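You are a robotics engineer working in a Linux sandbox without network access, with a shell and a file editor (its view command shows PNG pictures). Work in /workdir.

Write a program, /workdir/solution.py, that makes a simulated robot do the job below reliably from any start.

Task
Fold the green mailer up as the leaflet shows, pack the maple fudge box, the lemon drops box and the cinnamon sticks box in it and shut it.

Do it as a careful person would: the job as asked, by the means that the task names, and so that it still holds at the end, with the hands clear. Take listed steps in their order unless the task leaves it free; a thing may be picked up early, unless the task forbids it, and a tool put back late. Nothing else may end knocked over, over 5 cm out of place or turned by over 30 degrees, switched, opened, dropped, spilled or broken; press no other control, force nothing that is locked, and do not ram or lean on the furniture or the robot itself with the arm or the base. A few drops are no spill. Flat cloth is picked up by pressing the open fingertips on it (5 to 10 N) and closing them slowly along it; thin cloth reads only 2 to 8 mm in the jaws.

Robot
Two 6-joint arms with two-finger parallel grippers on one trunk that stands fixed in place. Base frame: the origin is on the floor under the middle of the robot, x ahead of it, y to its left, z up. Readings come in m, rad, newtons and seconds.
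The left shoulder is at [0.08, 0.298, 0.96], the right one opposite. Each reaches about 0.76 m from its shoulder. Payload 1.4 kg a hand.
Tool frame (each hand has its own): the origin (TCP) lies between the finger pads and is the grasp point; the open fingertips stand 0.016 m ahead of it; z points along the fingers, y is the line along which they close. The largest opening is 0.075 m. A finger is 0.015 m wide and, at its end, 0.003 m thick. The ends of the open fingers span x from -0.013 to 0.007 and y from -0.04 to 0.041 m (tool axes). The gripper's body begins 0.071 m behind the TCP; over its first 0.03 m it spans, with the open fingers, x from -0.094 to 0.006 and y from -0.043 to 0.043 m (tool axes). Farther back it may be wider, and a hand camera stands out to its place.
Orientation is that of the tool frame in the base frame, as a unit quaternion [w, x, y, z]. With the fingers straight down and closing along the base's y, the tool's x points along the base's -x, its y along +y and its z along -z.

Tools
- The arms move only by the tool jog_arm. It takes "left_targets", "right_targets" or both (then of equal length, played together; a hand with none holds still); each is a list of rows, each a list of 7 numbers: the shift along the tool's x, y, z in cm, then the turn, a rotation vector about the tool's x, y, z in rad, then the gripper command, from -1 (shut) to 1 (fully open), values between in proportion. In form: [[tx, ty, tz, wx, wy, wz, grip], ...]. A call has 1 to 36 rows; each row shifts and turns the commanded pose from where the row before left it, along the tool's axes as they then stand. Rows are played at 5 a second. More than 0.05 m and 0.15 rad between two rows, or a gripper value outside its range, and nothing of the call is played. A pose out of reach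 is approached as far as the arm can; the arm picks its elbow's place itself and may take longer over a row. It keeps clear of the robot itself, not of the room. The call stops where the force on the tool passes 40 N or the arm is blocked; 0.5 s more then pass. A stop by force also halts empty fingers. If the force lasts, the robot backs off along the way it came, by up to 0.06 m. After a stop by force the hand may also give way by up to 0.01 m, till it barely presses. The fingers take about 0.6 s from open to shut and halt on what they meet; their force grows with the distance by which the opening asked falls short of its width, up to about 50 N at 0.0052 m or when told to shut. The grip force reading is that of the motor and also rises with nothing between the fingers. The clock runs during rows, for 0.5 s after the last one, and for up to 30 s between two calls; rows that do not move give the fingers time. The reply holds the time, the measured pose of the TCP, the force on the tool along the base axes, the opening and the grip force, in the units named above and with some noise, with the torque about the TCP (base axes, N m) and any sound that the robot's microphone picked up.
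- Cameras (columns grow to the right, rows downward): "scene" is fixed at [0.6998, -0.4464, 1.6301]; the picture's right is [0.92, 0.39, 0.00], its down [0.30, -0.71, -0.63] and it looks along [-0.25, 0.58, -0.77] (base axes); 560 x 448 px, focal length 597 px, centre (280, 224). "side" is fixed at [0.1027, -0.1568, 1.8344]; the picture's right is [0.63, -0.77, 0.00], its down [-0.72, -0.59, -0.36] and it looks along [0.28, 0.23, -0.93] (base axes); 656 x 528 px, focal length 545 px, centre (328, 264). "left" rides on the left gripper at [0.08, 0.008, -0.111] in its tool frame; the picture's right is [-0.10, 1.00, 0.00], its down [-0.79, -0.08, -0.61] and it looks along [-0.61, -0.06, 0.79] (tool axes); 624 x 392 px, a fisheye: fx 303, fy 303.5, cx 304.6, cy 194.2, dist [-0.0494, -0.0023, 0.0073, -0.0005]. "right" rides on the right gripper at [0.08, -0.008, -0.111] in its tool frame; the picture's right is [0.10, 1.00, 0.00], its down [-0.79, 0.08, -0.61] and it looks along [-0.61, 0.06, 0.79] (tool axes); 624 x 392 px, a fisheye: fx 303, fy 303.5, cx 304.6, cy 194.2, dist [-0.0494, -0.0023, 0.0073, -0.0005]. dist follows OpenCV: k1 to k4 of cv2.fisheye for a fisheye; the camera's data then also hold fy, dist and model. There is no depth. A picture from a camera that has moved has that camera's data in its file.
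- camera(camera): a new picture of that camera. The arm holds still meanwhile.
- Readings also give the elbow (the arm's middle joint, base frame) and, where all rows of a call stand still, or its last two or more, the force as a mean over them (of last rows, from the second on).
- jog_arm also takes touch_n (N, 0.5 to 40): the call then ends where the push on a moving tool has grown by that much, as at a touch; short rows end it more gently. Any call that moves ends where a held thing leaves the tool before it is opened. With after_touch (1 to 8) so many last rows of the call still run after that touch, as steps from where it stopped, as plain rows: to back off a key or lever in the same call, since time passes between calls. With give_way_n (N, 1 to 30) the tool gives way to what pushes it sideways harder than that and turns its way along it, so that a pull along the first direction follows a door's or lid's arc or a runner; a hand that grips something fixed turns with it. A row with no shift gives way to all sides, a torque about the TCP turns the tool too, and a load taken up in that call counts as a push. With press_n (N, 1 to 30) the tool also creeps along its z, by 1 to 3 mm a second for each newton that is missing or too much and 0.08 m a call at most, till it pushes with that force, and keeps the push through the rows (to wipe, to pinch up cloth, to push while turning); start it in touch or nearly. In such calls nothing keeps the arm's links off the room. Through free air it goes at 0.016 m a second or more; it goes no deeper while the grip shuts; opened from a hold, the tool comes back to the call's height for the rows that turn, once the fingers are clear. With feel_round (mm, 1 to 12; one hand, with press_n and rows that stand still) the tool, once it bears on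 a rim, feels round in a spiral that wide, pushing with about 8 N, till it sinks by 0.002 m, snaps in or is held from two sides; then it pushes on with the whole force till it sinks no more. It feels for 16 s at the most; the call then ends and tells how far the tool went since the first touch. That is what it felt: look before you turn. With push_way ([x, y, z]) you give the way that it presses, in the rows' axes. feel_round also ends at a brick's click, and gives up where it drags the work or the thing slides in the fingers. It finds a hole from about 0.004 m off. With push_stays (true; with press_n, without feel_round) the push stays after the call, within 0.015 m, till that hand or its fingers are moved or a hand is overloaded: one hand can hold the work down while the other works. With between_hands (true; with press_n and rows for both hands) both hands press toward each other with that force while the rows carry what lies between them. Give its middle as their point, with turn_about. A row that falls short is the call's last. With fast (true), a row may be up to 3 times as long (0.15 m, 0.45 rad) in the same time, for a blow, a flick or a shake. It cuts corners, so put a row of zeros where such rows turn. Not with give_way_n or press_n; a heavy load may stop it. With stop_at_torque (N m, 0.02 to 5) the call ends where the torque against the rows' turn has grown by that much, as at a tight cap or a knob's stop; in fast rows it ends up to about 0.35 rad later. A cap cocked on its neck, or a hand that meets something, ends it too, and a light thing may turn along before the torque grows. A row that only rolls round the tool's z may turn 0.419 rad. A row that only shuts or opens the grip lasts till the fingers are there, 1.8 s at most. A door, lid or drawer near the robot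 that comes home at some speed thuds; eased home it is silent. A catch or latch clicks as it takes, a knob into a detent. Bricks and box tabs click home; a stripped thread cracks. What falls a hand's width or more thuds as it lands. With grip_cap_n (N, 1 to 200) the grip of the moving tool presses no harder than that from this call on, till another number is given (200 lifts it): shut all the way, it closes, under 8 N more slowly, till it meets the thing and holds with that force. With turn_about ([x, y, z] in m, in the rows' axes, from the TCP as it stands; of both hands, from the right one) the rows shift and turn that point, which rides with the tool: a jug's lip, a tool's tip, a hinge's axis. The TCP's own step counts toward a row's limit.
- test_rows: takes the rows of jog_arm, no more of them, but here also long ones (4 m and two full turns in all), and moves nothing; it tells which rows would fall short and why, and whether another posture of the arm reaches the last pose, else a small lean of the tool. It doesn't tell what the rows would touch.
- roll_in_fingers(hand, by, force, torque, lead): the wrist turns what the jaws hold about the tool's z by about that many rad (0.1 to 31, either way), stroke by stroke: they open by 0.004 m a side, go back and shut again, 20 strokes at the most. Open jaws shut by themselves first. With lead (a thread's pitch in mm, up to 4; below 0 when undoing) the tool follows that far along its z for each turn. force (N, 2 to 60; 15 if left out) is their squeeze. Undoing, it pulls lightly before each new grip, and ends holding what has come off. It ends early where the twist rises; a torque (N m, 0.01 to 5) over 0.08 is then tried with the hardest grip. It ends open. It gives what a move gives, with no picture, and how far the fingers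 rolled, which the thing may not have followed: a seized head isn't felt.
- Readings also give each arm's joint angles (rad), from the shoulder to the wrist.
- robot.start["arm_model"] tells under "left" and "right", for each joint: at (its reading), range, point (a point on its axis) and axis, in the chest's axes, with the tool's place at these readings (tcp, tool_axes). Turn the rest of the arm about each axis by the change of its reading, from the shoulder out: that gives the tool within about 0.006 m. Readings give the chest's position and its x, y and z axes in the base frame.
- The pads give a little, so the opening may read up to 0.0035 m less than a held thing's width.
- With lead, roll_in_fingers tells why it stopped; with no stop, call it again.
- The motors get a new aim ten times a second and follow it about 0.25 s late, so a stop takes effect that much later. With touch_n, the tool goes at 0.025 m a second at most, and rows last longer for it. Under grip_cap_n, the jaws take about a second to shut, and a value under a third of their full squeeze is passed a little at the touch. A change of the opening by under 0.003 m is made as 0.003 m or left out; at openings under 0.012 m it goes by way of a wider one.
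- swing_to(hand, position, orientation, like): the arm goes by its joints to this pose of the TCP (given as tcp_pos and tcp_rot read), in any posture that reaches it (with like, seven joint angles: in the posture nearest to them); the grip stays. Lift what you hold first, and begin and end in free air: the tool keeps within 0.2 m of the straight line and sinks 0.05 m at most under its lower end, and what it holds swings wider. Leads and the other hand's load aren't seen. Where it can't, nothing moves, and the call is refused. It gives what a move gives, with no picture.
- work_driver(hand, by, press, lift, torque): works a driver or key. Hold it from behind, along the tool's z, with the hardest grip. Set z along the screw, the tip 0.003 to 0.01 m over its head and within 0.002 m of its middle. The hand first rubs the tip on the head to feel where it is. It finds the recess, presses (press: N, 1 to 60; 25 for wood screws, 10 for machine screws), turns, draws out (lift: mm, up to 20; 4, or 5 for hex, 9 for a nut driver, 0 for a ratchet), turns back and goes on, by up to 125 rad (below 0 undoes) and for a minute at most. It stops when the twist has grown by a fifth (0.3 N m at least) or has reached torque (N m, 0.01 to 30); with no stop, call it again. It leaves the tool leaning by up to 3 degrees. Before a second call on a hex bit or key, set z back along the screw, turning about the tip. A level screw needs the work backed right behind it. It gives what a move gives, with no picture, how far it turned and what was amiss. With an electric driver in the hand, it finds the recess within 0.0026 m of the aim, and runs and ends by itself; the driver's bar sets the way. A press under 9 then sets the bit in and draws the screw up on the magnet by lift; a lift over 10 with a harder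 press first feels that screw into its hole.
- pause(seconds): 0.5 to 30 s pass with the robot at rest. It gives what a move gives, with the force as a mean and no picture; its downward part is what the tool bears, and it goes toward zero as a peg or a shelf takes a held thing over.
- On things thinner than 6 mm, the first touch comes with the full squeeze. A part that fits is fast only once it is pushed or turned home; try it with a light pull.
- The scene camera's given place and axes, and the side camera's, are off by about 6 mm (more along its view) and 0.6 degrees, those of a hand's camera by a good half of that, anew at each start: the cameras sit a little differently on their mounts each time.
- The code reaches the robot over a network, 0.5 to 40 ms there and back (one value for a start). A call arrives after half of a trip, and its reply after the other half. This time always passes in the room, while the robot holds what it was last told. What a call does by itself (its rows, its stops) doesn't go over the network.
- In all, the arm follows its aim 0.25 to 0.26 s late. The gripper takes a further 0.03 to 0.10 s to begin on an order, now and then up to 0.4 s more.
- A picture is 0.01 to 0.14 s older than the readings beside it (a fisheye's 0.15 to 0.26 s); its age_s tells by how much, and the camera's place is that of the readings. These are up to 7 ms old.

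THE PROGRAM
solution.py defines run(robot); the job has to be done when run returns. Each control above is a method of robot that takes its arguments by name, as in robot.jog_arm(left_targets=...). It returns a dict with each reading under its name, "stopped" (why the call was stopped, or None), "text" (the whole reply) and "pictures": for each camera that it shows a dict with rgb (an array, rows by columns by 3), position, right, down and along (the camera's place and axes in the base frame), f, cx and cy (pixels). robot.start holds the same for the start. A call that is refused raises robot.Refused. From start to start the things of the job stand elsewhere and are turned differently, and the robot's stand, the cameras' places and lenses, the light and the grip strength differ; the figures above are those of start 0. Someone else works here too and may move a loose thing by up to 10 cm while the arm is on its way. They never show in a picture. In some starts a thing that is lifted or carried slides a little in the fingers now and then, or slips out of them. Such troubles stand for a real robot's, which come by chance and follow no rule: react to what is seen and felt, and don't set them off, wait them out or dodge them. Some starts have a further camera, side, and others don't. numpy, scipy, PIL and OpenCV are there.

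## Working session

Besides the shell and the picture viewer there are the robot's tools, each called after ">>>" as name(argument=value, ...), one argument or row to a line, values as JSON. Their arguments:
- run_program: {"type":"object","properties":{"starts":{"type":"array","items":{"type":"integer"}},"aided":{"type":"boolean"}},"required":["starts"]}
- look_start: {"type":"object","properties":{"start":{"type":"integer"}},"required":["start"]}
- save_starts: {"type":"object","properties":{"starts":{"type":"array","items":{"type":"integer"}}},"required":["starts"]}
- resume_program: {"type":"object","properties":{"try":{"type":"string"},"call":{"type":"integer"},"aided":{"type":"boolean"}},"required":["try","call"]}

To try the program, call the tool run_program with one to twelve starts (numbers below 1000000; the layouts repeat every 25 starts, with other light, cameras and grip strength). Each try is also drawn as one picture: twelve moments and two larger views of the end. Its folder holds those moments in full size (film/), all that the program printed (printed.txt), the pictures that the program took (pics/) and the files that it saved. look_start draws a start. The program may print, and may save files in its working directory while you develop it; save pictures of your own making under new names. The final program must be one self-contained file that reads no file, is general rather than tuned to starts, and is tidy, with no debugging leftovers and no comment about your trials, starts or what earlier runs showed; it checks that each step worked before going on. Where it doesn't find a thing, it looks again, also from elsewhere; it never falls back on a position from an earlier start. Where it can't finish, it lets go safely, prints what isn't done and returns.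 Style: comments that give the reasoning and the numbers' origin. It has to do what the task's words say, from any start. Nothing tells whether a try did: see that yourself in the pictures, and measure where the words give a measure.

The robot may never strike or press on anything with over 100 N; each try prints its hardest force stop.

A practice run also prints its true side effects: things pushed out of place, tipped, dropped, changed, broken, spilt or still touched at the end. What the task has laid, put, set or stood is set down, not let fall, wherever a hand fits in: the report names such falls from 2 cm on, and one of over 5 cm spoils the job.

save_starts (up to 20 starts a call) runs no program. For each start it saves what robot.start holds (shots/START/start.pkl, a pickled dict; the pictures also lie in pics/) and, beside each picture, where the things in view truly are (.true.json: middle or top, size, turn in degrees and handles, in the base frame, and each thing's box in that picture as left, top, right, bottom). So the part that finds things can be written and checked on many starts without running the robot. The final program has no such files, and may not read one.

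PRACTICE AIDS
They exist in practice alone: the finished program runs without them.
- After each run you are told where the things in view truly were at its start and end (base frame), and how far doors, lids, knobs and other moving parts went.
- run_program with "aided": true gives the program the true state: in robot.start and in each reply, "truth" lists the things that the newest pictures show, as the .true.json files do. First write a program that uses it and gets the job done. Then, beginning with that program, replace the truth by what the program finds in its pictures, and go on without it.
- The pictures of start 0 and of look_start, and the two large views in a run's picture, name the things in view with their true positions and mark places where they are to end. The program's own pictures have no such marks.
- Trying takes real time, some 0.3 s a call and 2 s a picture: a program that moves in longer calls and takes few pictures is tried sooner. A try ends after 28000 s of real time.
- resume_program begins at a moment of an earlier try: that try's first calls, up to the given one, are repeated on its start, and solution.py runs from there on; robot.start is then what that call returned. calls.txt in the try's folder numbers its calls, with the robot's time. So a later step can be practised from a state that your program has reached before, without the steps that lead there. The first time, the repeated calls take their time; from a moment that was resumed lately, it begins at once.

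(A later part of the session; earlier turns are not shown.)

```bash
cd /workdir && cat src/m_hands.py && cat src/i_pack.py
```

```text
# --------------------------------------------------------------- handiwork
TABS = 2    # on each inner wall


class Hands(Watcher):
    """How each kind of stroke is played."""

    def grab(self, stroke, force=None):
        """Takes hold of the mailer: by a wall, or by pressing flat card on the table."""
        *before, down = stroke.steps
        self.take(stroke)
        if down.shut:
            self.settle(stroke, before[0].but(point=0.75 * before[0].point + 0.25 * down.point), 0.003)
            self.follow(stroke, before[1:], 0.015)
            self.settle(stroke, before[1])
            self.follow(stroke, [down.but(force=0 * Z)], least=6, grip_cap_n=30)
            most = min(6, most_press(stroke.hand, stroke.joints(down)))
        else:
            self.follow(stroke, [down.but(force=0 * Z, point=down.point + 0.012 * Z)])
            self.settle(stroke, down.but(force=0 * Z, point=down.point + 0.012 * Z), 0.003)
            self.follow(stroke, [down.but(force=0 * Z, point=down.point - 0.002 * Z)])
            q = stroke.joints(down)
            most = min(24, 1.4 * most_press(stroke.hand, q), 2.6 / wrist_lever(stroke.hand, q))    # over 2.6 N m, the wrist counts as blocked
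            self.eyes.flatten(down.point)
        self.holder = stroke
        for share in (1, 0.7):
            stroke.shift = -self.miss(stroke, down)
            if self.follow(stroke, [down.but(force=-share * (most if force is None else force) * Z)], least=4):
                break
        self.note('hold', stroke, down)
        if self.arms[stroke.hand].width > WALL + 0.004 if down.shut else abs(self.miss(stroke, down)[2]) > 0.01:
            self.release()
            raise Failed('the hand has not got hold of the mailer')

    def release(self):
        if self.holder:
            stroke, self.holder = self.holder, None
            *before, down = stroke.steps
            if down.shut:
                self.leave_wall(stroke, down)
            else:
                self.follow(stroke, [down.but(force=0 * Z), *before], least=2)
                self.eyes.unflatten()

    def leave_wall(self, stroke, at):
        arm = self.arms[stroke.hand]
        arm.trim, stroke.shift = np.zeros(6), -self.miss(stroke, at)
        self.follow(stroke, [at.but(force=0 * Z, against=None)], least=2)
        p, R = arm.wanted
        self.move(stroke.hand, p, R, 0.032, least=4)
        self.move(stroke.hand, p + (TABLE + 0.125 - p[2]) * Z, step=0.02)

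    def drag(self, grips, places):
        """Takes hands that hold something, each by a step of its stroke, along the places that it is to pass."""
        def go(places):
            paths = {stroke.hand: [] for stroke in grips}
            for stroke, step in grips.items():
                at, heading = to_room(stroke.place, step.point) - self.miss(stroke, step), 0 * Z
                for stroke.place in places:
                    ahead = (to_room(stroke.place, step.point) - at) * [1, 1, 0]
                    at, heading = at + ahead, ahead / max(np.linalg.norm(ahead), 0.004) if ahead.any() else heading
                    # unless the table's friction is made up for, it tips the soft wrist, and the fingers dig in
                    friction = -TABLE_FRICTION * step.force[2] * heading @ axes_of(stroke.place)
                    paths[stroke.hand] += self.path(stroke, [step.but(force=step.force + friction)], 1)[-1:]
            return self.play(paths)
        went = go([*places, places[-1]])
        for _ in range(5):    # the joints' friction holds the arms back, too
            misses = {stroke: self.miss(stroke, step) * [1, 1, 0] for stroke, step in grips.items()}
            for stroke, step in grips.items():    #D
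                self.note('slid', stroke, step)    #D
            if not went or max(map(np.linalg.norm, misses.values())) < 0.004:
                break
            for stroke, miss in misses.items():
                stroke.shift = np.clip(stroke.shift + 0.6 * miss, -0.025, 0.025)
            went = go([places[-1]] * 2)

    def slide(self, strokes, places, tilted):
        """Moves the mailer over the table, by a wall or under the pressing fingertips of one hand or both."""
        grips = {}
        for hand in set(HANDS) - {stroke.hand for stroke in strokes}:
            self.park(hand)
        try:
            for stroke in strokes:
                down = stroke.steps[-1]
                self.grab(stroke, 0 if down.shut else DRAG_PRESS)
                grips[stroke] = down.but(force=0 * Z, point=down.point + 0.002 * Z) if down.shut else down.but(force=-DRAG_PRESS * Z)
            (self.carry if tilted else self.drag)(grips, places)
            self.eyes.moved_to(places[-1] - np.mean([self.miss(*pair) for pair in grips.items()], 0) * [1, 1, 0])
        finally:
            for stroke in grips:
                self.holder, stroke.shift = stroke, -self.miss(stroke, stroke.steps[-1])
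                self.release()

    def carry(self, grips, places):
        """Drags the blank by its front wall with its right side up, and sets it down again."""
        (stroke, low), = grips.items()
        stroke.shift = np.zeros(3)
        high = low.but(point=low.point + TILT * (low.point[0] + 0.27) * Z, swing=turn(-TILT * Y) @ low.swing)
        self.settle(stroke, high, 0.003)
        self.note('lifted', stroke, high)
        self.drag({stroke: high}, places)
        self.track(stroke, [low, low], 0.008)
        self.note('lowered', stroke, low)

    def pinch_edge(self, stroke):
        """Sets one fingertip on the crease and shuts the other on the panel's edge."""
        wide = self.rolled(stroke, 0, FULL_OPEN, 0)
        hover = wide.but(point=wide.point + 0.008 * Z)
        self.take(stroke)
        self.settle(stroke, hover)
        self.aim(stroke)
        self.settle(stroke, hover)
        for _ in range(4):    # friction leads the tip astray on its way down, but alike each time
            self.follow(stroke, [hover, wide.but(point=wide.point - 0.003 * Z)], 0.003)
            self.note('touch', stroke, wide)
            astray = self.miss(stroke, wide) * [1, 1, 0]
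            if np.linalg.norm(astray) < 0.002:
                break
            stroke.shift = stroke.shift + 0.7 * astray
        stroke.shift = -self.miss(stroke, wide)
        pushes = ((0, PINCH_PRESS, -0.9), (8, PINCH_PRESS, 0.1), (18, 14, 0.1), (28, 10, 0.1), (PINCH_ROLL, 10, 0.1))
        while stroke.press > 10 and not self.allowed(stroke, [self.rolled(stroke, a, 0.07, *push) for a, *push in pushes]):
            stroke.press -= 2
        print('press', stroke.press)    #D
        # a torque sets the outer tip on the table for certain, which tells what level is; a smaller one keeps it there
        self.follow(stroke, [self.rolled(stroke, 0, FULL_OPEN, PINCH_PRESS, -0.9)] * 2, least=2)
        hinge, axes = unit(turn_of(stroke.steps[2].swing)), axes_of(stroke.place)
        felt = turn_of(axes.T @ self.arms[stroke.hand].pose()[1] @ stroke.R.T) @ hinge
        print('felt', round(felt / DEG, 1))    #D
        stroke.R = turn(np.clip(felt, -0.07, 0.07) * hinge) @ stroke.R
        stroke.shift = -self.miss(stroke, wide)
        pressed = self.rolled(stroke, 0, FULL_OPEN, PINCH_PRESS, -0.3)
        self.follow(stroke, [pressed], least=2)
        self.follow(stroke, [pressed.but(shut=True)], least=7, grip_cap_n=9)

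    def rolled(self, stroke, angle, opening, force, torque=0.0, shut=False):
        """The pinch step with the hand rolled about the crease."""
        hinge = unit(turn_of(stroke.steps[2].swing))
        return stroke.steps[1].but(opening=opening, swing=turn(angle * DEG * hinge), force=-min(force, stroke.press) * Z, torque=torque * hinge, shut=shut)

    def roll(self, stroke, press, squeeze, least):
        """Rolls the pinched panel up, slowly at first, and holds it there while its crease sets."""
        arm = self.arms[stroke.hand]
        self.note('shut', stroke, self.rolled(stroke, 0, arm.width, 0))
        stroke.shift = -self.miss(stroke, self.rolled(stroke, 0, arm.width, 0))
        arc = [self.rolled(stroke, a, arm.width, np.interp(a, [8, 28], [press, 10]), 0.1, True)
               for a in np.arange(2, PINCH_ROLL + 1, 2)]
        for part, cap in ((arc[:4], 9), (arc[4:8], squeeze), (arc[8:16], squeeze), (arc[16:], squeeze), (arc[-1:] * 20, squeeze)):
            self.follow(stroke, part, grip_cap_n=cap)
            self.note('rolled', stroke, part[-1])
            if arm.width < least:
                stroke.shift = -self.miss(stroke, part[-1])
                opened = part[-1].but(force=0 * Z, torque=0 * Z, shut=False, opening=0.04)
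                self.follow(stroke, [opened, opened.but(point=opened.point + 0.04 * Z)], 0.015, 3, grip_cap_n=200)
                raise Failed('the edge has slipped out of the pinch')

    def pinch(self, stroke, squeeze=9):
        self.pinch_edge(stroke)
        self.roll(stroke, PINCH_PRESS, squeeze, 0.045)
        self.follow(stroke, [self.rolled(stroke, PINCH_ROLL, FULL_OPEN, 0)], least=3, grip_cap_n=200)
        self.follow(stroke, stroke.steps[-1:])

    def pinch_ear(self, stroke):
        self.pinch(stroke, 18)    # the ear has to lift its wall, and the back one the whole lid

    def raise_front(self, stroke):
        """Pinches and rolls until the wall stands so steep that the shutting jaws slide it up and take it by its faces; then folds it over."""
        arm, (*_, over, away) = self.arms[stroke.hand], stroke.steps
        self.pinch_edge(stroke)
        for _ in range(4):
            self.roll(stroke, 14, 9, CARD / 2)
            width = arm.width
            slope = np.arccos(min(1, width / 0.069)) / DEG    # of the panel in the jaws
            back, wide = kept(slope + PINCH_ROLL) - slope, min(FULL_OPEN, width + 0.008)
            self.follow(stroke, [self.rolled(stroke, a, width, 10, shut=True) for a in np.linspace(PINCH_ROLL, back, 6)])
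            self.follow(stroke, [self.rolled(stroke, back, wide, 10), self.rolled(stroke, 0, wide, 10, 0.1)], least=3)
            goal = arm.width
            while 0 < goal and arm.width < goal + 0.004:
                goal = max(0.0, arm.width - 0.012)
                self.follow(stroke, [self.rolled(stroke, 0, o, 12, 0.1) for o in (arm.width / 2 + goal / 2, goal, goal)])
            if arm.width < CARD / 2:
                break
            if arm.width < 0.008:
                upright, *arc = (self.rolled(stroke, a, CARD, 8, shut=True).but(point=over.point) for a in np.linspace(0, OVER_ROLL, 5))
                self.note('faces', stroke, upright)
                stroke.shift = -self.miss(stroke, upright)
                self.follow(stroke, arc, least=2)
                self.wait(4)
                self.note('over', stroke, over)
                self.follow(stroke, [*arc[-2::-1], upright])
                break
        self.follow(stroke, [away.but(back=0, opening=max(away.opening, min(FULL_OPEN, arm.width + 0.01)))], least=4, grip_cap_n=200)
        self.follow(stroke, [away.but(opening=arm.opening)], 0.02)

    def bear(self, stroke, arc, most):
        """Follows an arc under load and holds its end for as long as a crease takes to set."""
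        arm = self.arms[stroke.hand]
        free = arm.trim
        self.advance(stroke, arc, most)
        for k in range(8):
            self.track(stroke, arc[-1:], most=most)
            self.wait(0.5)
            if k >= 3 and np.linalg.norm(self.miss(stroke, arc[-1])) < 0.004:
                break
        self.note(f'peak{k}', stroke, arc[-1])
        self.wait(2)
        arm.trim = free

    def push(self, stroke, most=1.5):
        _, start, *arc, ease, rest, end, away = stroke.steps
        self.take(stroke)
        self.settle(stroke, start, 0.003)
        self.bear(stroke, arc, most)
        self.follow(stroke, [ease, rest, end])
        self.follow(stroke, [away], 0.02)

    def swing(self, stroke, most=1.0):
        _, start, grip, *arc, ease, rest, opened, away = stroke.steps
        self.take(stroke)
        self.settle(stroke, start, 0.003)
        self.follow(stroke, [grip], least=5, grip_cap_n=200)
        self.note('grip', stroke, grip)
        self.bear(stroke, arc, most)
        self.follow(stroke, [ease, rest])
        self.follow(stroke, [opened, away], least=4)

    def push_over(self, stroke):
        self.push(stroke, 2.5)    # near flat, a wall takes about 0.9 N m

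    def swing_over(self, stroke):
        self.swing(stroke, 2.5)

    def nudge(self, stroke):
        _, start, *arc, end, away = stroke.steps
        self.take(stroke)
        self.settle(stroke, start, 0.003)
        self.advance(stroke, arc + arc[-1:] * 2)    # each repeat makes up for more of the joints' friction
        self.note('nudged', stroke, arc[-1])
        self.follow(stroke, [end, away], 0.012)

    def roll_strip(self, stroke):
        """Rolls a side strip up over the ears and presses it home."""
        _, down, start, *arc, _ = stroke.steps
        arm = self.arms[stroke.hand]
        self.take(stroke)
        self.follow(stroke, [start])
        if down.force.any():    # the gap under the strip is narrow, so the height is taken from the table itself
            self.follow(stroke, [down], least=4)
            stroke.shift = (finger_points(*arm.pose(), arm.width)[:, 2].min() - TABLE) * Z
            print('table', stroke.shift[2].round(4))    #D
        self.settle(stroke, start)
        held = self.arms[self.holder.hand].pose()[0]
        for part, seconds in ((arc[:3], 0.5), (arc[3:7], 3), (arc[7:10], 0.5), (arc[10:], 0.5)):
            stroke.shift[:2] = (self.arms[self.holder.hand].pose()[0] - held)[:2]    # the holding arm gives way, and the mailer with it
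            self.advance(stroke, part, grip_cap_n=40)
            self.wait(seconds)
        shut, latched = arc[-1].but(shut=True), 0
        for k in range(7):
            self.follow(stroke, [shut], least=6, grip_cap_n=40)
            self.note('shut', stroke, shut)
            if arm.width < WALL - 0.002:    # no ear is between the two walls
                break
            if arm.width < WALL + 0.002:
                self.latch(stroke, shut)
                latched += 1
            if self.clicks >= TABS or latched == 4:
                break
            self.squeeze_anew(stroke, shut, min(0.006 + 0.003 * k, 0.015))
        self.leave_wall(stroke, shut)
        if self.clicks < TABS:
            raise Failed('the inner wall has not gone home')

    def squeeze_anew(self, stroke, shut, deeper):
        """The inner wall's edge has caught on the floor. A hand that leans inward pushes it with the fingertip, low down, and lifts it as it comes upright."""
        arm, side = self.arms[stroke.hand], np.sign(shut.point[0])
        arm.trim, width = np.zeros(6), arm.width

        def at(lean, play):
            return shut.but(point=shut.point + [side * (WALL - width - play), 0, -deeper], opening=width + 2 * play, against=None,
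                            shut=not play, swing=turn(side * lean * DEG * Y) @ shut.swing)
        self.follow(stroke, [at(0, 0.005), at(-7, 0.005)], least=3)
        self.follow(stroke, [at(-7, 0)], least=5, grip_cap_n=40)
        self.note('rock', stroke, at(-7, 0))

    def latch(self, stroke, shut):
        """Sliding down the wall in a light grip, the inner finger drags the two tabs into their slots; each clicks."""
        self.follow(stroke, [shut.but(shut=False, opening=WALL + 0.006)], least=3)
        self.follow(stroke, [shut], least=7, grip_cap_n=14)
        for depth in np.arange(0.006, 0.028, 0.003):
            if self.clicks >= TABS or not self.track(stroke, [shut.but(point=shut.point - depth * Z, force=-4 * Z)], most=2):
                break
        self.note(f'down{depth*1000:.0f} clicks {self.clicks} g {self.reply[stroke.hand+"_grip_force"]}', stroke, shut)

    def shut(self, stroke):
        _, start, *arc, away = stroke.steps
        arm = self.arms[stroke.hand]
        self.take(stroke)
        self.settle(stroke, start, 0.003)
        free = arm.trim
        self.advance(stroke, arc[:-12], lag=0.02)
        for step in [*arc[-12:], arc[-1], arc[-1]]:    # once the tuck is folded, backing out would pull the lid open
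            went = self.track(stroke, [step], 0.008)
            self.note('arc', stroke, step)
            if not went:
                break
        self.wait(4)
        self.note('pressed', stroke, arc[-1])
        arm.trim = free
        self.follow(stroke, [away])

    def draw_box(self, stroke, shifts, box):
        above, down = stroke.steps
        light = down.but(force=0 * Z)
        self.begin(stroke)
        self.aim_at(box, stroke)
        self.settle(stroke, light.but(point=down.point + 0.012 * Z), 0.003)
        self.follow(stroke, [light.but(point=down.point - 0.002 * Z), down], least=3)
        self.drag({stroke: down}, stroke.place + shifts)
        stroke.shift = -self.miss(stroke, down)
        self.follow(stroke, [light, above], least=2)
        self.put(box, stroke.place)

    def lift_box(self, stroke, box):
        above, low = stroke.steps
        arm = self.arms[stroke.hand]
        self.begin(stroke)
        self.aim_at(box, stroke)
        self.settle(stroke, low.but(point=low.point + 0.02 * Z))
        touching, trim = low.but(point=low.point - (GRIP_HEIGHT + 0.003) * Z, force=-2 * Z), arm.trim
        self.follow(stroke, [touching], 0.004)
        self.note('touch', stroke, low)
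        stroke.shift = (finger_points(*arm.pose(), arm.width)[:, 2].min() - box.bottom) * Z
        print('    height', round(stroke.shift[2] * 1000))    #D
        if stroke.shift[2] > 0.7 * BOX_HEIGHT:
            self.follow(stroke, [above], 0.012)
            raise Failed('a finger has come down on it')
        if not self.settle(stroke, low, 0.003):    # far out, the shoulder's friction leaves the height open by 0.01 m; the board does not
            arm.trim, stroke.shift, low = trim, np.zeros(3), touching
            self.follow(stroke, [low], 0.004, 2)
        self.follow(stroke, [low.but(shut=True)], least=6, grip_cap_n=20)
        self.note('shut', stroke, low)
        held = abs(arm.width - box.width) < 0.006
        self.follow(stroke, [low.but(shut=held)] * (1 if held else 3) + [above.but(shut=held)], 0.012)
        self.holds(arm, box)
        arm.carried = box.points @ stroke.R + stroke.tip
        del self.room.blocks[box.name]

    def holds(self, arm, box):
        if abs(arm.width - box.width) > 0.006:
            raise Failed('it is not in the jaws')

    def unload(self, stroke, box):
        """After trouble, a box that is still in the jaws goes back to where this stroke took it."""
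        arm = self.arms[stroke.hand]
        if arm.carried is None:
            return
        try:
            self.holds(arm, box)
            stroke.shift = np.zeros(3)
            self.set_box(stroke, box)
        except Failed as trouble:
            print(f'While putting the {box.name} box back: {trouble}.')
            box.place = np.r_[arm.pose()[0][:2], box.place[2]]
            if abs(arm.width - box.width) < 0.006:
                self.lower_load(stroke.hand)
            arm.carried = None

    def set_box(self, stroke, box):
        arm, free = self.arms[stroke.hand], stroke.steps
        *above, low = stroke.steps = [step.but(shut=True) for step in free]
        self.begin(stroke)
        if low.mailer:
            self.aim(stroke)
        self.settle(stroke, above[0])
        self.holds(arm, box)
        self.track(stroke, [*above[1:], low.but(point=low.point + 0.006 * Z)], 0.01, 3)
        self.follow(stroke, [low.but(point=low.point - 0.004 * Z, force=-2 * Z)], 0.004, 3)
        self.note('down', stroke, low)
        stroke.shift, arm.trim, arm.carried = -self.miss(stroke, low), np.zeros(6), None
        self.follow(stroke, [low], least=2)
        self.follow(stroke, [free[-1]], least=4)
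        self.follow(stroke, free[-2::-1], 0.012)
        self.put(box, np.r_[to_room(stroke.place, low.point)[:2], stroke.place[2]])

    def lower_load(self, hand):
        """Sets a box that is still in the jaws down on whatever lies under it."""
        arm = self.arms[hand]
        if arm.carried is not None:
            p, R = arm.pose()
            self.move(hand, p + (TABLE - (p + arm.carried @ R.T)[:, 2].min()) * Z, R, step=0.005, touch_n=6)
            self.move(hand, opening=FULL_OPEN, least=4)
            self.move(hand, p + 0.02 * Z, R, step=0.01)
            arm.carried = None


# ----------------------------------------------------------------- packing
# The three boxes, in the task's order (length, width, m). They only fit as a stack.
BOXES = {'maple fudge': (0.115, 0.052, 47), 'lemon drops': (0.100, 0.054, 80), 'cinnamon sticks': (0.108, 0.045, 7)}
BOX_HEIGHT = 0.016
STACK_AT = np.array([0, -0.002, 0])    # a little to the front, so that the hand clears the lid
GRIP_HEIGHT = 0.006    # of the fingertips over a box's underside; any lower, and the hand meets the mailer's walls
TABLE_FRICTION, DRAG_PRESS = 0.45, 7    # card on the table, measured by dragging; a lighter press (N) is lost in the joints' friction


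def box_grips():
    """Grips across a box's width, as orientations, tool points (the middle of its underside) and costs."""
    options, along = family(Y, range(-60, 61, 5), [0]), np.array([0, -12, 12, -22, 22, -32, 32]) / 1000
    options, along = np.repeat(options, len(along), 0), np.tile(along, len(options))
    lowest = finger_points(0 * options[:, 0], options, 0)[..., 2].min(-1)
    tcp = along[:, None] * X + (GRIP_HEIGHT - lowest)[:, None] * Z
    return options, -np.einsum('nji,nj->ni', options, tcp), 0.1 * np.abs(along) + 0.00004 * from_upright(options)


GRIPS = box_grips()


class Box:
    def __init__(self, name):
        self.name, (self.length, self.width, self.hue) = name, BOXES[name]
        self.place, self.bottom, self.packed = None, None, False
        self.half = np.array([self.length, self.width, 0]) / 2
        self.points = np.array([self.half * [x, y, 0] + z * Z for x in (-1, -0.5, 0, 0.5, 1) for y in (-1, 1) for z in (0, BOX_HEIGHT)])

    def block(self):
        return np.r_[self.place[:2], self.bottom], axes_of(self.place), -self.half, self.half + BOX_HEIGHT * Z


def set_job(bottom):
    """Taking a box from a level top, or putting it there."""
    low = Step(bottom * Z, FULL_OPEN, None, ('table',))
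    return Job([low.but(point=low.point + 0.05 * Z), low], *GRIPS)


def stack_job(m, box, level):
    low = Step(STACK_AT + (TABLE + CARD + level * BOX_HEIGHT) * Z, box.width + 0.006 + 0.004 * level, m, ('front', 'back', 'floor', 'table'))
    return Job([low.but(point=STACK_AT + (TABLE + 0.095) * Z), low.but(point=STACK_AT + (TABLE + 0.06) * Z), low], *GRIPS)


def plan_freeing(room, mailer, box):
    """A box that no grip can get at may be drawn clear under pressing fingertips: gives that stroke and the shifts along its way."""
    around, options = room.with_mailer(mailer).without(box.name), family(X, range(-30, 31, 10), [0])
    top = Step((box.bottom + BOX_HEIGHT) * Z, 0.04, None, force=-DRAG_PRESS * Z)
    press = Job([top.but(point=top.point + 0.06 * Z, force=0 * Z), top], options, SHUT_TIP + lowest_corner(options), 0.00005 * from_upright(options))
    shifts = 0.015 * np.array(list(itertools.product(range(-5, 6), range(-5, 6), [0])))
    ways = box.place + shifts[:, None] * np.linspace(0, 1, 9)[:, None]
    gap = (around.without('board') if box.bottom > TABLE else around).gap(to_room(ways[..., None, :], box.points + box.bottom * Z)).min(-1)
    origin, axes, low, high = room.blocks['board']
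    middles = ways[:, -1] * [1, 1, 0] + TABLE * Z
    borne = (high - np.abs((middles - origin) @ axes))[:, :2].min(1) if box.bottom > TABLE else room.inland(middles)
    rank = np.max([set_job(box.bottom).rank(around, hand, ways[:, -1]).max(1) for hand in HANDS], 0)
    gain = rank + np.minimum(gap[:, -1], 0.028) - 0.1 * np.linalg.norm(shifts, axis=1)    # the open jaws reach 0.022 m beyond a box
    stay = len(shifts) // 2
    good = (gain > gain[stay] + 0.005) & (gap.min(1) > min(gap[stay, 0] - 0.001, 0.005)) & (borne > min(0.03, borne[stay] - 0.001))
    for way in ways[good][np.argsort(-gain[good])]:
        for hand in HANDS:
            score = press.rank(around, hand, way).min(0)
            if score.max() > -1:
                return Stroke(press, hand, score.argmax(), score.max(), box.place), way - box.place
    return None


def grip_stroke(job, hand, grip, score, place):
    return Stroke(job, hand, np.flatnonzero(job.kept == grip)[0], score, place)


class Transfer:
    """A box's way into the mailer: in one grip if that suits both ends, else by a spot on the table where such a grip can take it again."""

    def __init__(self, mailer, box, level):
        self.box, self.ends = box, np.array([box.place, box.place + np.pi * Z])
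        self.fetch, self.stack, self.table = set_job(box.bottom), stack_job(mailer.placed(), box, level), set_job(TABLE)

    def price(self, room, mailer):
        """Ranks the grips at both ends, and gives what speaks against this place of the mailer."""
        self.around = room.with_mailer(mailer).without(self.box.name)
        self.fetching = {hand: offered_ranks(self.fetch, self.around, hand, self.ends) for hand in HANDS}
        self.stacking = {hand: offered_ranks(self.stack, room.without(self.box.name), hand, mailer.place) for hand in HANDS}
        self.direct = max((both.max(), hand, *np.unravel_index(both.argmax(), both.shape))
                          for hand in HANDS for both in [np.minimum(self.fetching[hand], self.stacking[hand])])
        fetch, stack = (max(ranks.max() for ranks in by_hand.values()) for by_hand in (self.fetching, self.stacking))
        return ROOMY - max(self.direct[0], min(fetch, stack) - 0.006 if stack > 0 else -1)

    def plan(self, room, mailer):
        """The strokes that take the box and put it down, and whether it is then packed."""
        if self.price(room, mailer) > 1:
            return None
        score, hand, end, grip = self.direct
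        if score > -0.002:
            return grip_stroke(self.fetch, hand, grip, score, self.ends[end]), grip_stroke(self.stack, hand, grip, score, mailer.place), True
        enough = min(0.001, max(ranks.max() for ranks in self.fetching.values()) - 0.002)
        for spot in self.around.free_spots(self.box):
            if min(np.linalg.norm(spot[:2] - base[:2]) for base in BASE.values()) > 0.5:    # the reach of an upright hand
                continue
            both = np.array([spot, spot + np.pi * Z])
            there = {hand: offered_ranks(self.table, self.around, hand, both) for hand in HANDS}
            if max(np.minimum(there[hand], self.stacking[hand]).max() for hand in HANDS) < 0:
                continue
            for hand in HANDS:
                scores = np.minimum(self.fetching[hand][:, None], there[hand])
                if scores.max() > enough:
                    end, way, grip = np.unravel_index(scores.argmax(), scores.shape)
                    return (grip_stroke(self.fetch, hand, grip, scores.max(), self.ends[end]),
                            grip_stroke(self.table, hand, grip, scores.max(), both[way]), False)
        return None
```

```bash
cd /workdir && cat src/e_plan.py
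```

```text
# ---------------------------------------------------------------- planning
# The trunk's plate, the two arm mounts and the mast: test_rows refuses poses within about
# 0.02 m of these boxes. The plate itself, as the pictures show it, is thicker; flat card fits under it.
TRUNK = [((-0.1, -0.42, 0.81), (0.148, 0.42, 0.85)), ((0.01, 0.255, 0.85), (0.105, 0.345, 1.0)),
         ((0.01, -0.345, 0.85), (0.105, -0.255, 1.0)), ((-0.1, -0.05, 0.85), (0.04, 0.05, 1.8))]
PLATE = (-0.1, -0.44, 0.788), (0.152, 0.44, 0.862)
ROOMY = 0.012    # more spare room than this is no better
TILT = 0.14    # rad; carried by its front wall with the right side up by this, the blank clears the boxes on their board


def finger_gap(local, opening):
    """Distance from points in tool axes to the nearer finger, below zero inside it."""
    depth = TIP - local[..., 2]
    out = np.abs(local[..., 1]) - opening / 2
    thick, back = (np.interp(depth, FIN[:, 0] / 1000, FIN[:, k] / 1000) for k in (1, 2))
    return np.max([-depth, depth - 0.085, local[..., 0] - 0.006, 0.72 * (back - local[..., 0]), -out, 0.95 * (out - thick)], 0)


def hand_room(p, R, opening, mailer, touch=()):
    """Spare room (m) between tool poses and the mailer or the table; what is meant to be touched counts as roomy."""
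    centres, tips = p[:, None] + HAND_BALLS[:, :3] @ np.swapaxes(R, -1, -2), finger_points(p, R, opening)
    spare = [(centres[..., 2] - HAND_BALLS[:, 3]).min(-1) - TABLE - 0.004,
             tips[..., 2].min(-1) - TABLE + 0.014 * ('table' in touch)]
    rail = p[:, None] + RAIL_POINTS @ np.swapaxes(R, -1, -2)
    spare.append(rail[..., 2].min(-1) - TABLE - 0.002)
    if mailer is not None:
        spare += [(mailer.gap(centres, PANELS) - HAND_BALLS[:, 3]).min(-1) - 0.002, mailer.gap(rail, PANELS).min(-1)]
        rims = mailer.rims()
        rims = rims[np.all((rims > rail.min((0, 1)) - 0.02) & (rims < rail.max((0, 1)) + 0.02), 1)]
        spare.append(box_gap((rims - p[:, None]) @ R, *RAIL).min(-1, initial=1))
        for names, grace in (([n for n in PANELS if n not in touch], 0), ([n for n in PANELS if n in touch], 0.014)):
            if names:
                rims = mailer.rims(names)
                rims = rims[np.all((rims > tips.min((0, 1)) - 0.02) & (rims < tips.max((0, 1)) + 0.02), 1)]
                spare.append(mailer.gap(tips, names).min(-1) + grace)
                spare.append(finger_gap((rims - p[:, None]) @ R, opening).min(-1, initial=1) + grace)
    return np.min(spare, 0)


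class Room:
    """Everything but the mailer that an arm has to keep clear of."""

    def __init__(self, heed=lambda: None):
        self.heed = heed    # called now and then during long searches
        self.blocks = {}    # things on the table: origin, axes, low corner, high corner
        self.edges = []    # of the table: a point, and the way onto the table
        self.cleared = None    # where the flat blank lay at first: nothing else stands there

    def set_edges(self, edges):
        """Beside the table, there may be things that are somewhat higher than its top."""
        self.edges = edges
        for side, (point, way) in zip(SIDES, edges[1:]):
            self.blocks[side] = point - 0.025 * way, np.c_[way, np.cross(Z, way), Z], np.array([-0.5, -1, -0.5]), np.array([0, 1, 0.065])

    def with_mailer(self, mailer):
        """The room with the folded-up tray and each panel of its lid as further blocks, as wide as a far-reaching hand strays."""
        room = copy.copy(self)
        room.blocks = {**self.blocks, 'tray': (mailer.origin, mailer.axes, -TRAY * [1, 1, 0], TRAY)}
        for name in SUBTREE['lid']:
            (R, t), corners = mailer.frames[name], PANELS[name].corners
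            room.blocks[name] = t, R, corners.min(0) - 0.013, corners.max(0) + 0.013
        return room

    def without(self, name):
        room = copy.copy(self)
        room.blocks = {key: block for key, block in self.blocks.items() if key != name}
        return room

    def free_spots(self, box):
        """Places on the table where a box can be put aside, the nearest to it first."""
        grid = np.array(list(itertools.product(np.arange(-0.21, 0.22, 0.03), np.arange(-0.12, 0.28, 0.03), [0])))
        spots = np.array([[x, y, yaw * DEG] for x, y, _ in to_room(self.cleared, grid) for yaw in range(-90, 90, 30)])
        points = to_room(spots[:, None], box.points + TABLE * Z)
        spots = spots[(self.gap(points).min(1) > 0.03) & (self.inland(points).min(1) > 0.02)]
        return spots[np.argsort(np.linalg.norm(spots[:, :2] - box.place[:2], axis=1), kind='stable')]

    def gap(self, points, guard=0.0, steep=1.0):
        self.heed()
        gaps = [box_gap(points, low, high) - guard for low, high in TRUNK] + [box_gap(points, *PLATE, steep=steep)]
        gaps += [box_gap(points, low, high, origin, axes, steep) for origin, axes, low, high in self.blocks.values()]
        return np.min(gaps, 0)

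    def least_gap(self, places, points, steep=1.0):
        """The least gap of some points of the mailer at each place; a tenth of them tell where all are needed."""
        gap = self.gap(to_room(places[:, None], points[::10]), 0, steep).min(-1, initial=1)
        near = (gap > -0.02) & (gap < 0.06)
        gap[near] = self.gap(to_room(places[near, None], points), 0, steep).min(-1, initial=1)
        return gap

    def inland(self, points):
        """How far points lie from the table's edges."""
        return np.min([(points - point) @ way for point, way in self.edges] + [np.ones(points.shape[:-1])], 0)

    def fits(self, mailer, places, tilted=False):
        """The mailer's gap to everything else at each place, or less where its floor is near the table's edge.

        Heights count fourfold: card that slides a little too low over a thing sweeps it along all the way."""
        rims = mailer.placed().rims()[::2]
        rims[:, 2] += tilted * np.maximum(0, (rims - [-0.2, -0.057, 0]) @ [TILT, -TILT / 2, 0])    # the left strip and the lid still drag
        return np.minimum(self.least_gap(places, rims, 4), 0.008 + self.inland(to_room(places[:, None], PANELS['floor'].corners)).min(-1))

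    def clearance(self, hand, q, opening, rest=None, mailer=None, place=np.zeros(3), guard=0.018, table=TABLE):
        """Spare room (m) of each joint vector. The mailer counts for the links only: hand_room has the hand."""
        p, R, _, _ = forward(hand, q)
        centres, radii = arm_balls(hand, q)
        tips = hand_corners(p, R, opening)
        points, size = np.concatenate([centres, tips], -2), np.r_[radii + 0.004, np.zeros(tips.shape[-2])]
        gap = self.gap(points, guard) - size
        gap[..., len(radii) - 2:len(radii)] = 1    # the upper arm stands on its mount
        spare = [0.12 * (joint_room(q) - 0.03), (centres[..., 2] - radii).min(-1) - table - 0.004, gap.min(-1)]
        if rest is not None:
            gaps = cdist(points.reshape(-1, 3), rest[0]) - rest[1]
            spare.append((gaps.min(-1).reshape(gap.shape) - size).min(-1) - 0.018)
        if mailer is not None:
            links = slice(len(HAND_BALLS), None)
            local = (centres[:, links] - (place * [1, 1, 0])[..., None, :]) @ axes_of(place)
            spare.append((mailer.gap(local, PANELS) - radii[links]).min(-1) - 0.006)
        return np.min(spare, 0)


def arm_bulk(hand, q, opening):
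    """An arm as an obstacle for the other one."""
    centres, radii = arm_balls(hand, q)
    p, R, _, _ = forward(hand, q)
    fins = np.array([[x, s * (opening * 500 + y), z] for s in (1, -1)
                     for x, y, z in ((-2, 2, 8), (-6, 4, -10), (-8, 6, -30), (-30, 6, -30), (-8, 10, -55), (-45, 10, -55), (-80, 10, -60))])
    return np.vstack([centres, p + fins @ R.T / 1000]), np.r_[radii, [0.008, 0.012, 0.015, 0.015, 0.018, 0.018, 0.018] * 2]


def apart(a, b):
    """The gap between two sets of balls."""
    return (cdist(a[0], b[0]) - a[1][:, None] - b[1]).min()


def spread(along, most, rolls=24, step=10):
    """Tool orientations whose fingers point within so many degrees of a direction."""
    first = tool_axes(along, np.cross(along, [0.6, 0.48, 0.64]))
    out = []
    for lean in np.arange(0, most + 1, step) * DEG:
        for way in np.linspace(0, 2 * np.pi, max(1, round(2 * np.pi * np.sin(lean) / (step * DEG))), endpoint=False):
            out.append(first @ turn(lean * np.array([np.cos(way), np.sin(way), 0])))
    spins = np.array([turn(2 * np.pi * k / rolls * Z) for k in range(rolls)])
    return (np.array(out)[:, None] @ spins).reshape(-1, 3, 3)


def family(close, leans, tilts, along=-Z):
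    """Orientations that close along a direction, either way round: leant about it, then tilted toward it."""
    side = unit(np.cross(close, along))
    return np.array([turn(side * tilt * DEG) @ turn(close * lean * DEG) @ tool_axes(along, way * close)
                     for way in (1, -1) for lean in leans for tilt in tilts])


def axes_of(place):
    c, s = np.cos(place[..., 2, None]), np.sin(place[..., 2, None])
    return np.stack([c * X + s * Y, c * Y - s * X, Z + 0 * c], -1)


def to_room(place, p, R=None):
    """From the frame of something that stands at x, y and yaw to the base frame."""
    place = np.asarray(place, float)
    axes = axes_of(place)
    p = (axes @ p[..., None])[..., 0] + place * [1, 1, 0]
    return p if R is None else (p, axes @ R)


class Step:
    """One waypoint of a stroke: where a point of the tool is to be, for an orientation yet to be chosen.

    A tool point's y counts in half openings, so that it rides on a finger. With against, the
    fingers stand back from the point as far as their shape needs to just touch that panel.
    """

    def __init__(self, point, opening, mailer, touch=(), against=None, swing=np.eye(3),
                 force=0 * Z, torque=0 * Z, shut=False, back=0.0, aside=0 * Z):
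        self.point, self.opening, self.mailer, self.touch, self.against = point, opening, mailer, touch, against
        self.swing, self.force, self.torque, self.shut, self.back, self.aside = swing, force, torque, shut, back, aside

    def but(self, **changes):
        return Step(**{**vars(self), **changes})

    def pose(self, R, tip):
        R = self.swing @ R
        p = self.point - (R @ (tip * [1, self.opening / 2, 1])[..., None])[..., 0]
        if self.against is None:
            return p - self.back * R[..., 2] + self.aside, R
        panel, axes, origin = self.against
        away = unit(np.maximum(-axes[:, 2], [-1, -1, 0]) + 1e-6 * axes @ panel.way)
        walls, limits = np.vstack([panel.normals, -Z]), np.r_[panel.limits, CARD / 2]
        rate, shift = walls @ (away @ axes) + 1e-9, 0
        for side in (1, -1) if self.opening < 0.005 else (tip[..., 1, None, None],):
            points = p[..., None, :] + (FINGER_EDGES + self.opening / 2 * Y) * (X + side * Y + Z) @ np.swapaxes(R, -1, -2)
            ends = (limits - (points - origin) @ axes @ walls.T) / rate
            leave, enter = ends[..., rate > 0].min(-1), ends[..., rate < 0].max(-1, initial=-1)
            shift = np.maximum(shift, np.where(enter < leave, leave, 0).max(-1))
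        return p + shift[..., None] * away - self.back * R[..., 2] + self.aside, R


class Job:
    """A stroke in the mailer's own frame, with those hand orientations that fit the mailer's shape."""

    def __init__(self, steps, options, tips, cost=0, tip_first=()):
        tips, cost = np.broadcast_to(tips, (len(options), 3)), cost + np.zeros(len(options))
        for step in tip_first:    # here the fingertip itself should push, not the finger's side
            p, R = step.pose(options, tips)
            cost = cost + 0.5 * np.linalg.norm(p + (R @ (tips * [1, step.opening / 2, 1])[..., None])[..., 0] - step.point, axis=1)
        alive, spare = np.flatnonzero(cost < 0.012), np.full(len(options), ROOMY)
        for step in steps[::-1]:
            if len(alive):
                spare[alive] = np.minimum(spare[alive], hand_room(*step.pose(options[alive], tips[alive]), step.opening, step.mailer, step.touch))
                alive = alive[spare[alive] > -0.003]
        alive = alive[spare[alive] > min(0, spare[alive].max(initial=-1) - 0.002)]    # if none is clear of the card, it may be grazed
        self.kept, self.offered = alive, len(options)
        self.steps, self.options, self.tips, self.cost, self.spare = steps, options[alive], tips[alive], cost[alive], spare[alive]
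        self.poses = [step.pose(self.options, self.tips) for step in steps]

    def swept(self):
        """Points 0.008 m apart on the way of the card's moving edges."""
        states = [step.mailer.state for step in self.steps if step.mailer]
        way = [state for a, b in zip(states, states[1:]) for state in np.linspace(a, b, 2 + int(np.abs(b - a).max() / 0.08))]
        rims = np.array([Mailer(state).rims() for state in way] or [np.zeros((0, 3))])
        points = rims[:, np.linalg.norm(rims - rims[0], axis=2).max(0) > 0.01].reshape(-1, 3)
        return points[np.unique(np.round(points / 0.008), axis=0, return_index=True)[1]]

    def rank(self, room, hand, places, rest=None, care=0.0):
        """For each place of the mailer and each orientation: the spare room less the cost, or -1 where it does not fit.

        With care, the arm's room counts for more than that of the fingers, which is the same at all places."""
        shape = places.shape[:-1] + self.spare.shape
        at, k = (index.ravel() for index in np.indices((places.size // 3, len(self.spare))))
        places, spare, score = places.reshape(-1, 3)[at], np.full(len(k), ROOMY), np.full(len(k), -1.0)
        alive = np.arange(len(k))
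        for thorough, (step, (p, R)) in itertools.product((False, True), list(zip(self.steps, self.poses))):
            if len(alive):
                q = inverse(hand, *to_room(places[alive], p[k[alive]], R[k[alive]]))
                left = 0.12 * (joint_room(q) - 0.03)
                if thorough:
                    left = room.clearance(hand, q, step.opening, rest, step.mailer, places[alive], 0.02)
                if thorough and step.force.any():    # a push is asked for as a pose beyond the true one, and the trunk's guard goes by that
                    aim = np.clip(q + step.force[2] * jacobian(hand, q)[:, 2] / STIFFNESS, Q_LOW + 0.2, Q_HIGH - 0.2)
                    left = np.minimum(left, Room().clearance(hand, aim, step.opening, guard=0.02, table=0))
                if step.force.any():    # fingers press only where the table is
                    for side in (-0.5, 0.5):
                        tip = step.point + side * step.opening * R[k[alive], :, 1] * (self.tips[k[alive], 1:2] == 0)
                        left = np.minimum(left, room.inland(to_room(places[alive], tip)) - 0.008)
                spare[alive] = np.minimum(spare[alive], left)
                alive = alive[spare[alive] > 0]
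        _, first, same = np.unique(at[alive], return_index=True, return_inverse=True)
        spare[alive] = np.minimum(spare[alive], room.least_gap(places[alive[first]], self.swept)[same] - 0.004)
        alive = alive[spare[alive] > 0]
        score[alive] = np.minimum(spare[alive], self.spare[k[alive]]) - self.cost[k[alive]] - care * (ROOMY - spare[alive])
        return score.reshape(shape)


def offered_ranks(job, room, hand, places):
    """A job's ranks in the order of the orientations that it was offered."""
    score = np.full(places.shape[:-1] + (job.offered,), -1.0)
    score[..., job.kept] = job.rank(room, hand, places)
    return score


class Stroke:
    """A job, with the hand and the orientation chosen for it."""

    def __init__(self, job, hand, k, score, place):
        self.job, self.hand, self.score, self.place = job, hand, score, place
        self.steps, self.R, self.tip = job.steps, job.options[k], job.tips[k]
        self.shift = np.zeros(3)    # corrects for where the arm was found to be
        self.press = PINCH_PRESS    # the most that a pinch may press with

    def pose(self, step):
        return to_room(self.place, *step.pose(self.R, self.tip))

    def joints(self, step):
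        return inverse(self.hand, *self.pose(step))

    def bulk(self, places=None):
        """What the other arm has to keep clear of meanwhile, also where the stroke takes the mailer along."""
        card = to_room(self.place, self.job.swept[::5])
        parts = [arm_bulk(self.hand, inverse(self.hand, *to_room(place, *step.pose(self.R, self.tip))), step.opening)
                 for place in ([self.place] if places is None else places) for step in self.steps] + [(card, np.full(len(card), -0.012))]
        return np.vstack([centres for centres, _ in parts]), np.concatenate([radii for _, radii in parts])


def best_strokes(room, jobs, hand, place, rest=None, count=1):
    found = []
    for job in jobs:
        score = job.rank(room, hand, place, rest)
        found += [Stroke(job, hand, k, score[k], place) for k in np.argsort(-score)[:count] if score[k] > -1]
    return sorted(found, key=lambda stroke: -stroke.score)[:count]


def best_pair(room, jobs, holds, place, hands=HANDS, tries=4):
    """The best stroke for a working hand and, if holds are given, for the hand that holds the mailer meanwhile."""
    best = (-1, None, None)
    for hand in hands:
        for work in best_strokes(room, jobs, hand, place, None, tries if holds else 1):
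            if work.score <= best[0]:
                break
            for hold in best_strokes(room, holds, other(hand), place, work.bulk()) if holds else [None]:
                score = min(work.score, hold.score if hold else 1)
                if score > best[0]:
                    best = score, work, hold
    return best


PARK = {'left': np.array([0.9, -0.25, 1.65, 1.3, 0, 0]), 'right': np.array([-0.9, -0.25, 1.65, 1.3, 0, 0])}


def route(room, hand, start, goal, opening, mailer, rest, load=None):
    """A way between two postures through free air, as joint vectors; by other postures where the straight one is blocked."""
    def leg(a, b, step=0.05):
        n = max(1, int(np.ceil(np.abs((b - a) * [1.2, 1.2, 1, 0.8, 0.8, 0.6]).max() / step)))
        return a + (b - a) * np.arange(1, n + 1)[:, None] / n

    def spare(q):
        p, R, _, _ = forward(hand, q)
        gaps = [room.clearance(hand, q, opening, rest, mailer), hand_room(p, R, opening, mailer)]
        if load is not None:
            points = p[:, None] + load @ np.swapaxes(R, -1, -2)
            gaps += [gap.min(-1) - 0.005 for gap in (room.gap(points), mailer.gap(points, PANELS), points[..., 2] - TABLE)]
        return np.min(gaps, 0)
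    ends = spare(np.array([start, goal]))

    def clear(a, b):
        q = leg(a, b, 0.03)
        # near its two ends a way may be as tight as they are
        need = np.minimum(0.018, np.min([e - 0.003 + 0.04 * np.abs(q - x).max(1) for e, x in zip(ends, (start, goal))], 0))
        return np.all(spare(q[::5]) > need[::5]) and np.all(spare(q) > need)
    if clear(start, goal):
        return leg(start, goal, 0.075)
    rng = np.random.default_rng(0)
    trees = [{(): start}, {(): goal}]
    for k in range(1500):
        grow, meet = trees[k % 2], trees[1 - k % 2]
        base = start + (goal - start) * rng.uniform(-0.1, 1.1)
        lift = np.array([0, -1, -0.1, 0.5, 0, 0]) * rng.uniform(0, 0.9)
        q = np.clip(base + lift + rng.normal(0, min(0.5, 0.12 + k / 500), 6), Q_LOW + 0.2, Q_HIGH - 0.2)
        key = min(grow, key=lambda n: np.abs(grow[n] - q).sum())
        q = grow[key] + (q - grow[key]) * min(1, rng.uniform(0.3, 1.5) / np.abs(q - grow[key]).max())
        if not clear(grow[key], q):
            continue
        key += (k,)
        grow[key] = q
        near = min(meet, key=lambda n: np.abs(meet[n] - q).sum())
        if clear(q, meet[near]):
            way = [grow[key[:i]] for i in range(len(key) + 1)] + [meet[near[:i]] for i in range(len(near), -1, -1)]
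            way, short = way[::-1] if k % 2 else way, [start]
            while len(way) > 1:
                way = way[next(i for i in range(len(way) - 1, 0, -1) if i == 1 or clear(way[0], way[i])):]
                short.append(way[0])
            return np.vstack([leg(a, b, 0.075) for a, b in zip(short, short[1:])])
    raise Failed(f'no free way for the {hand} arm')
```

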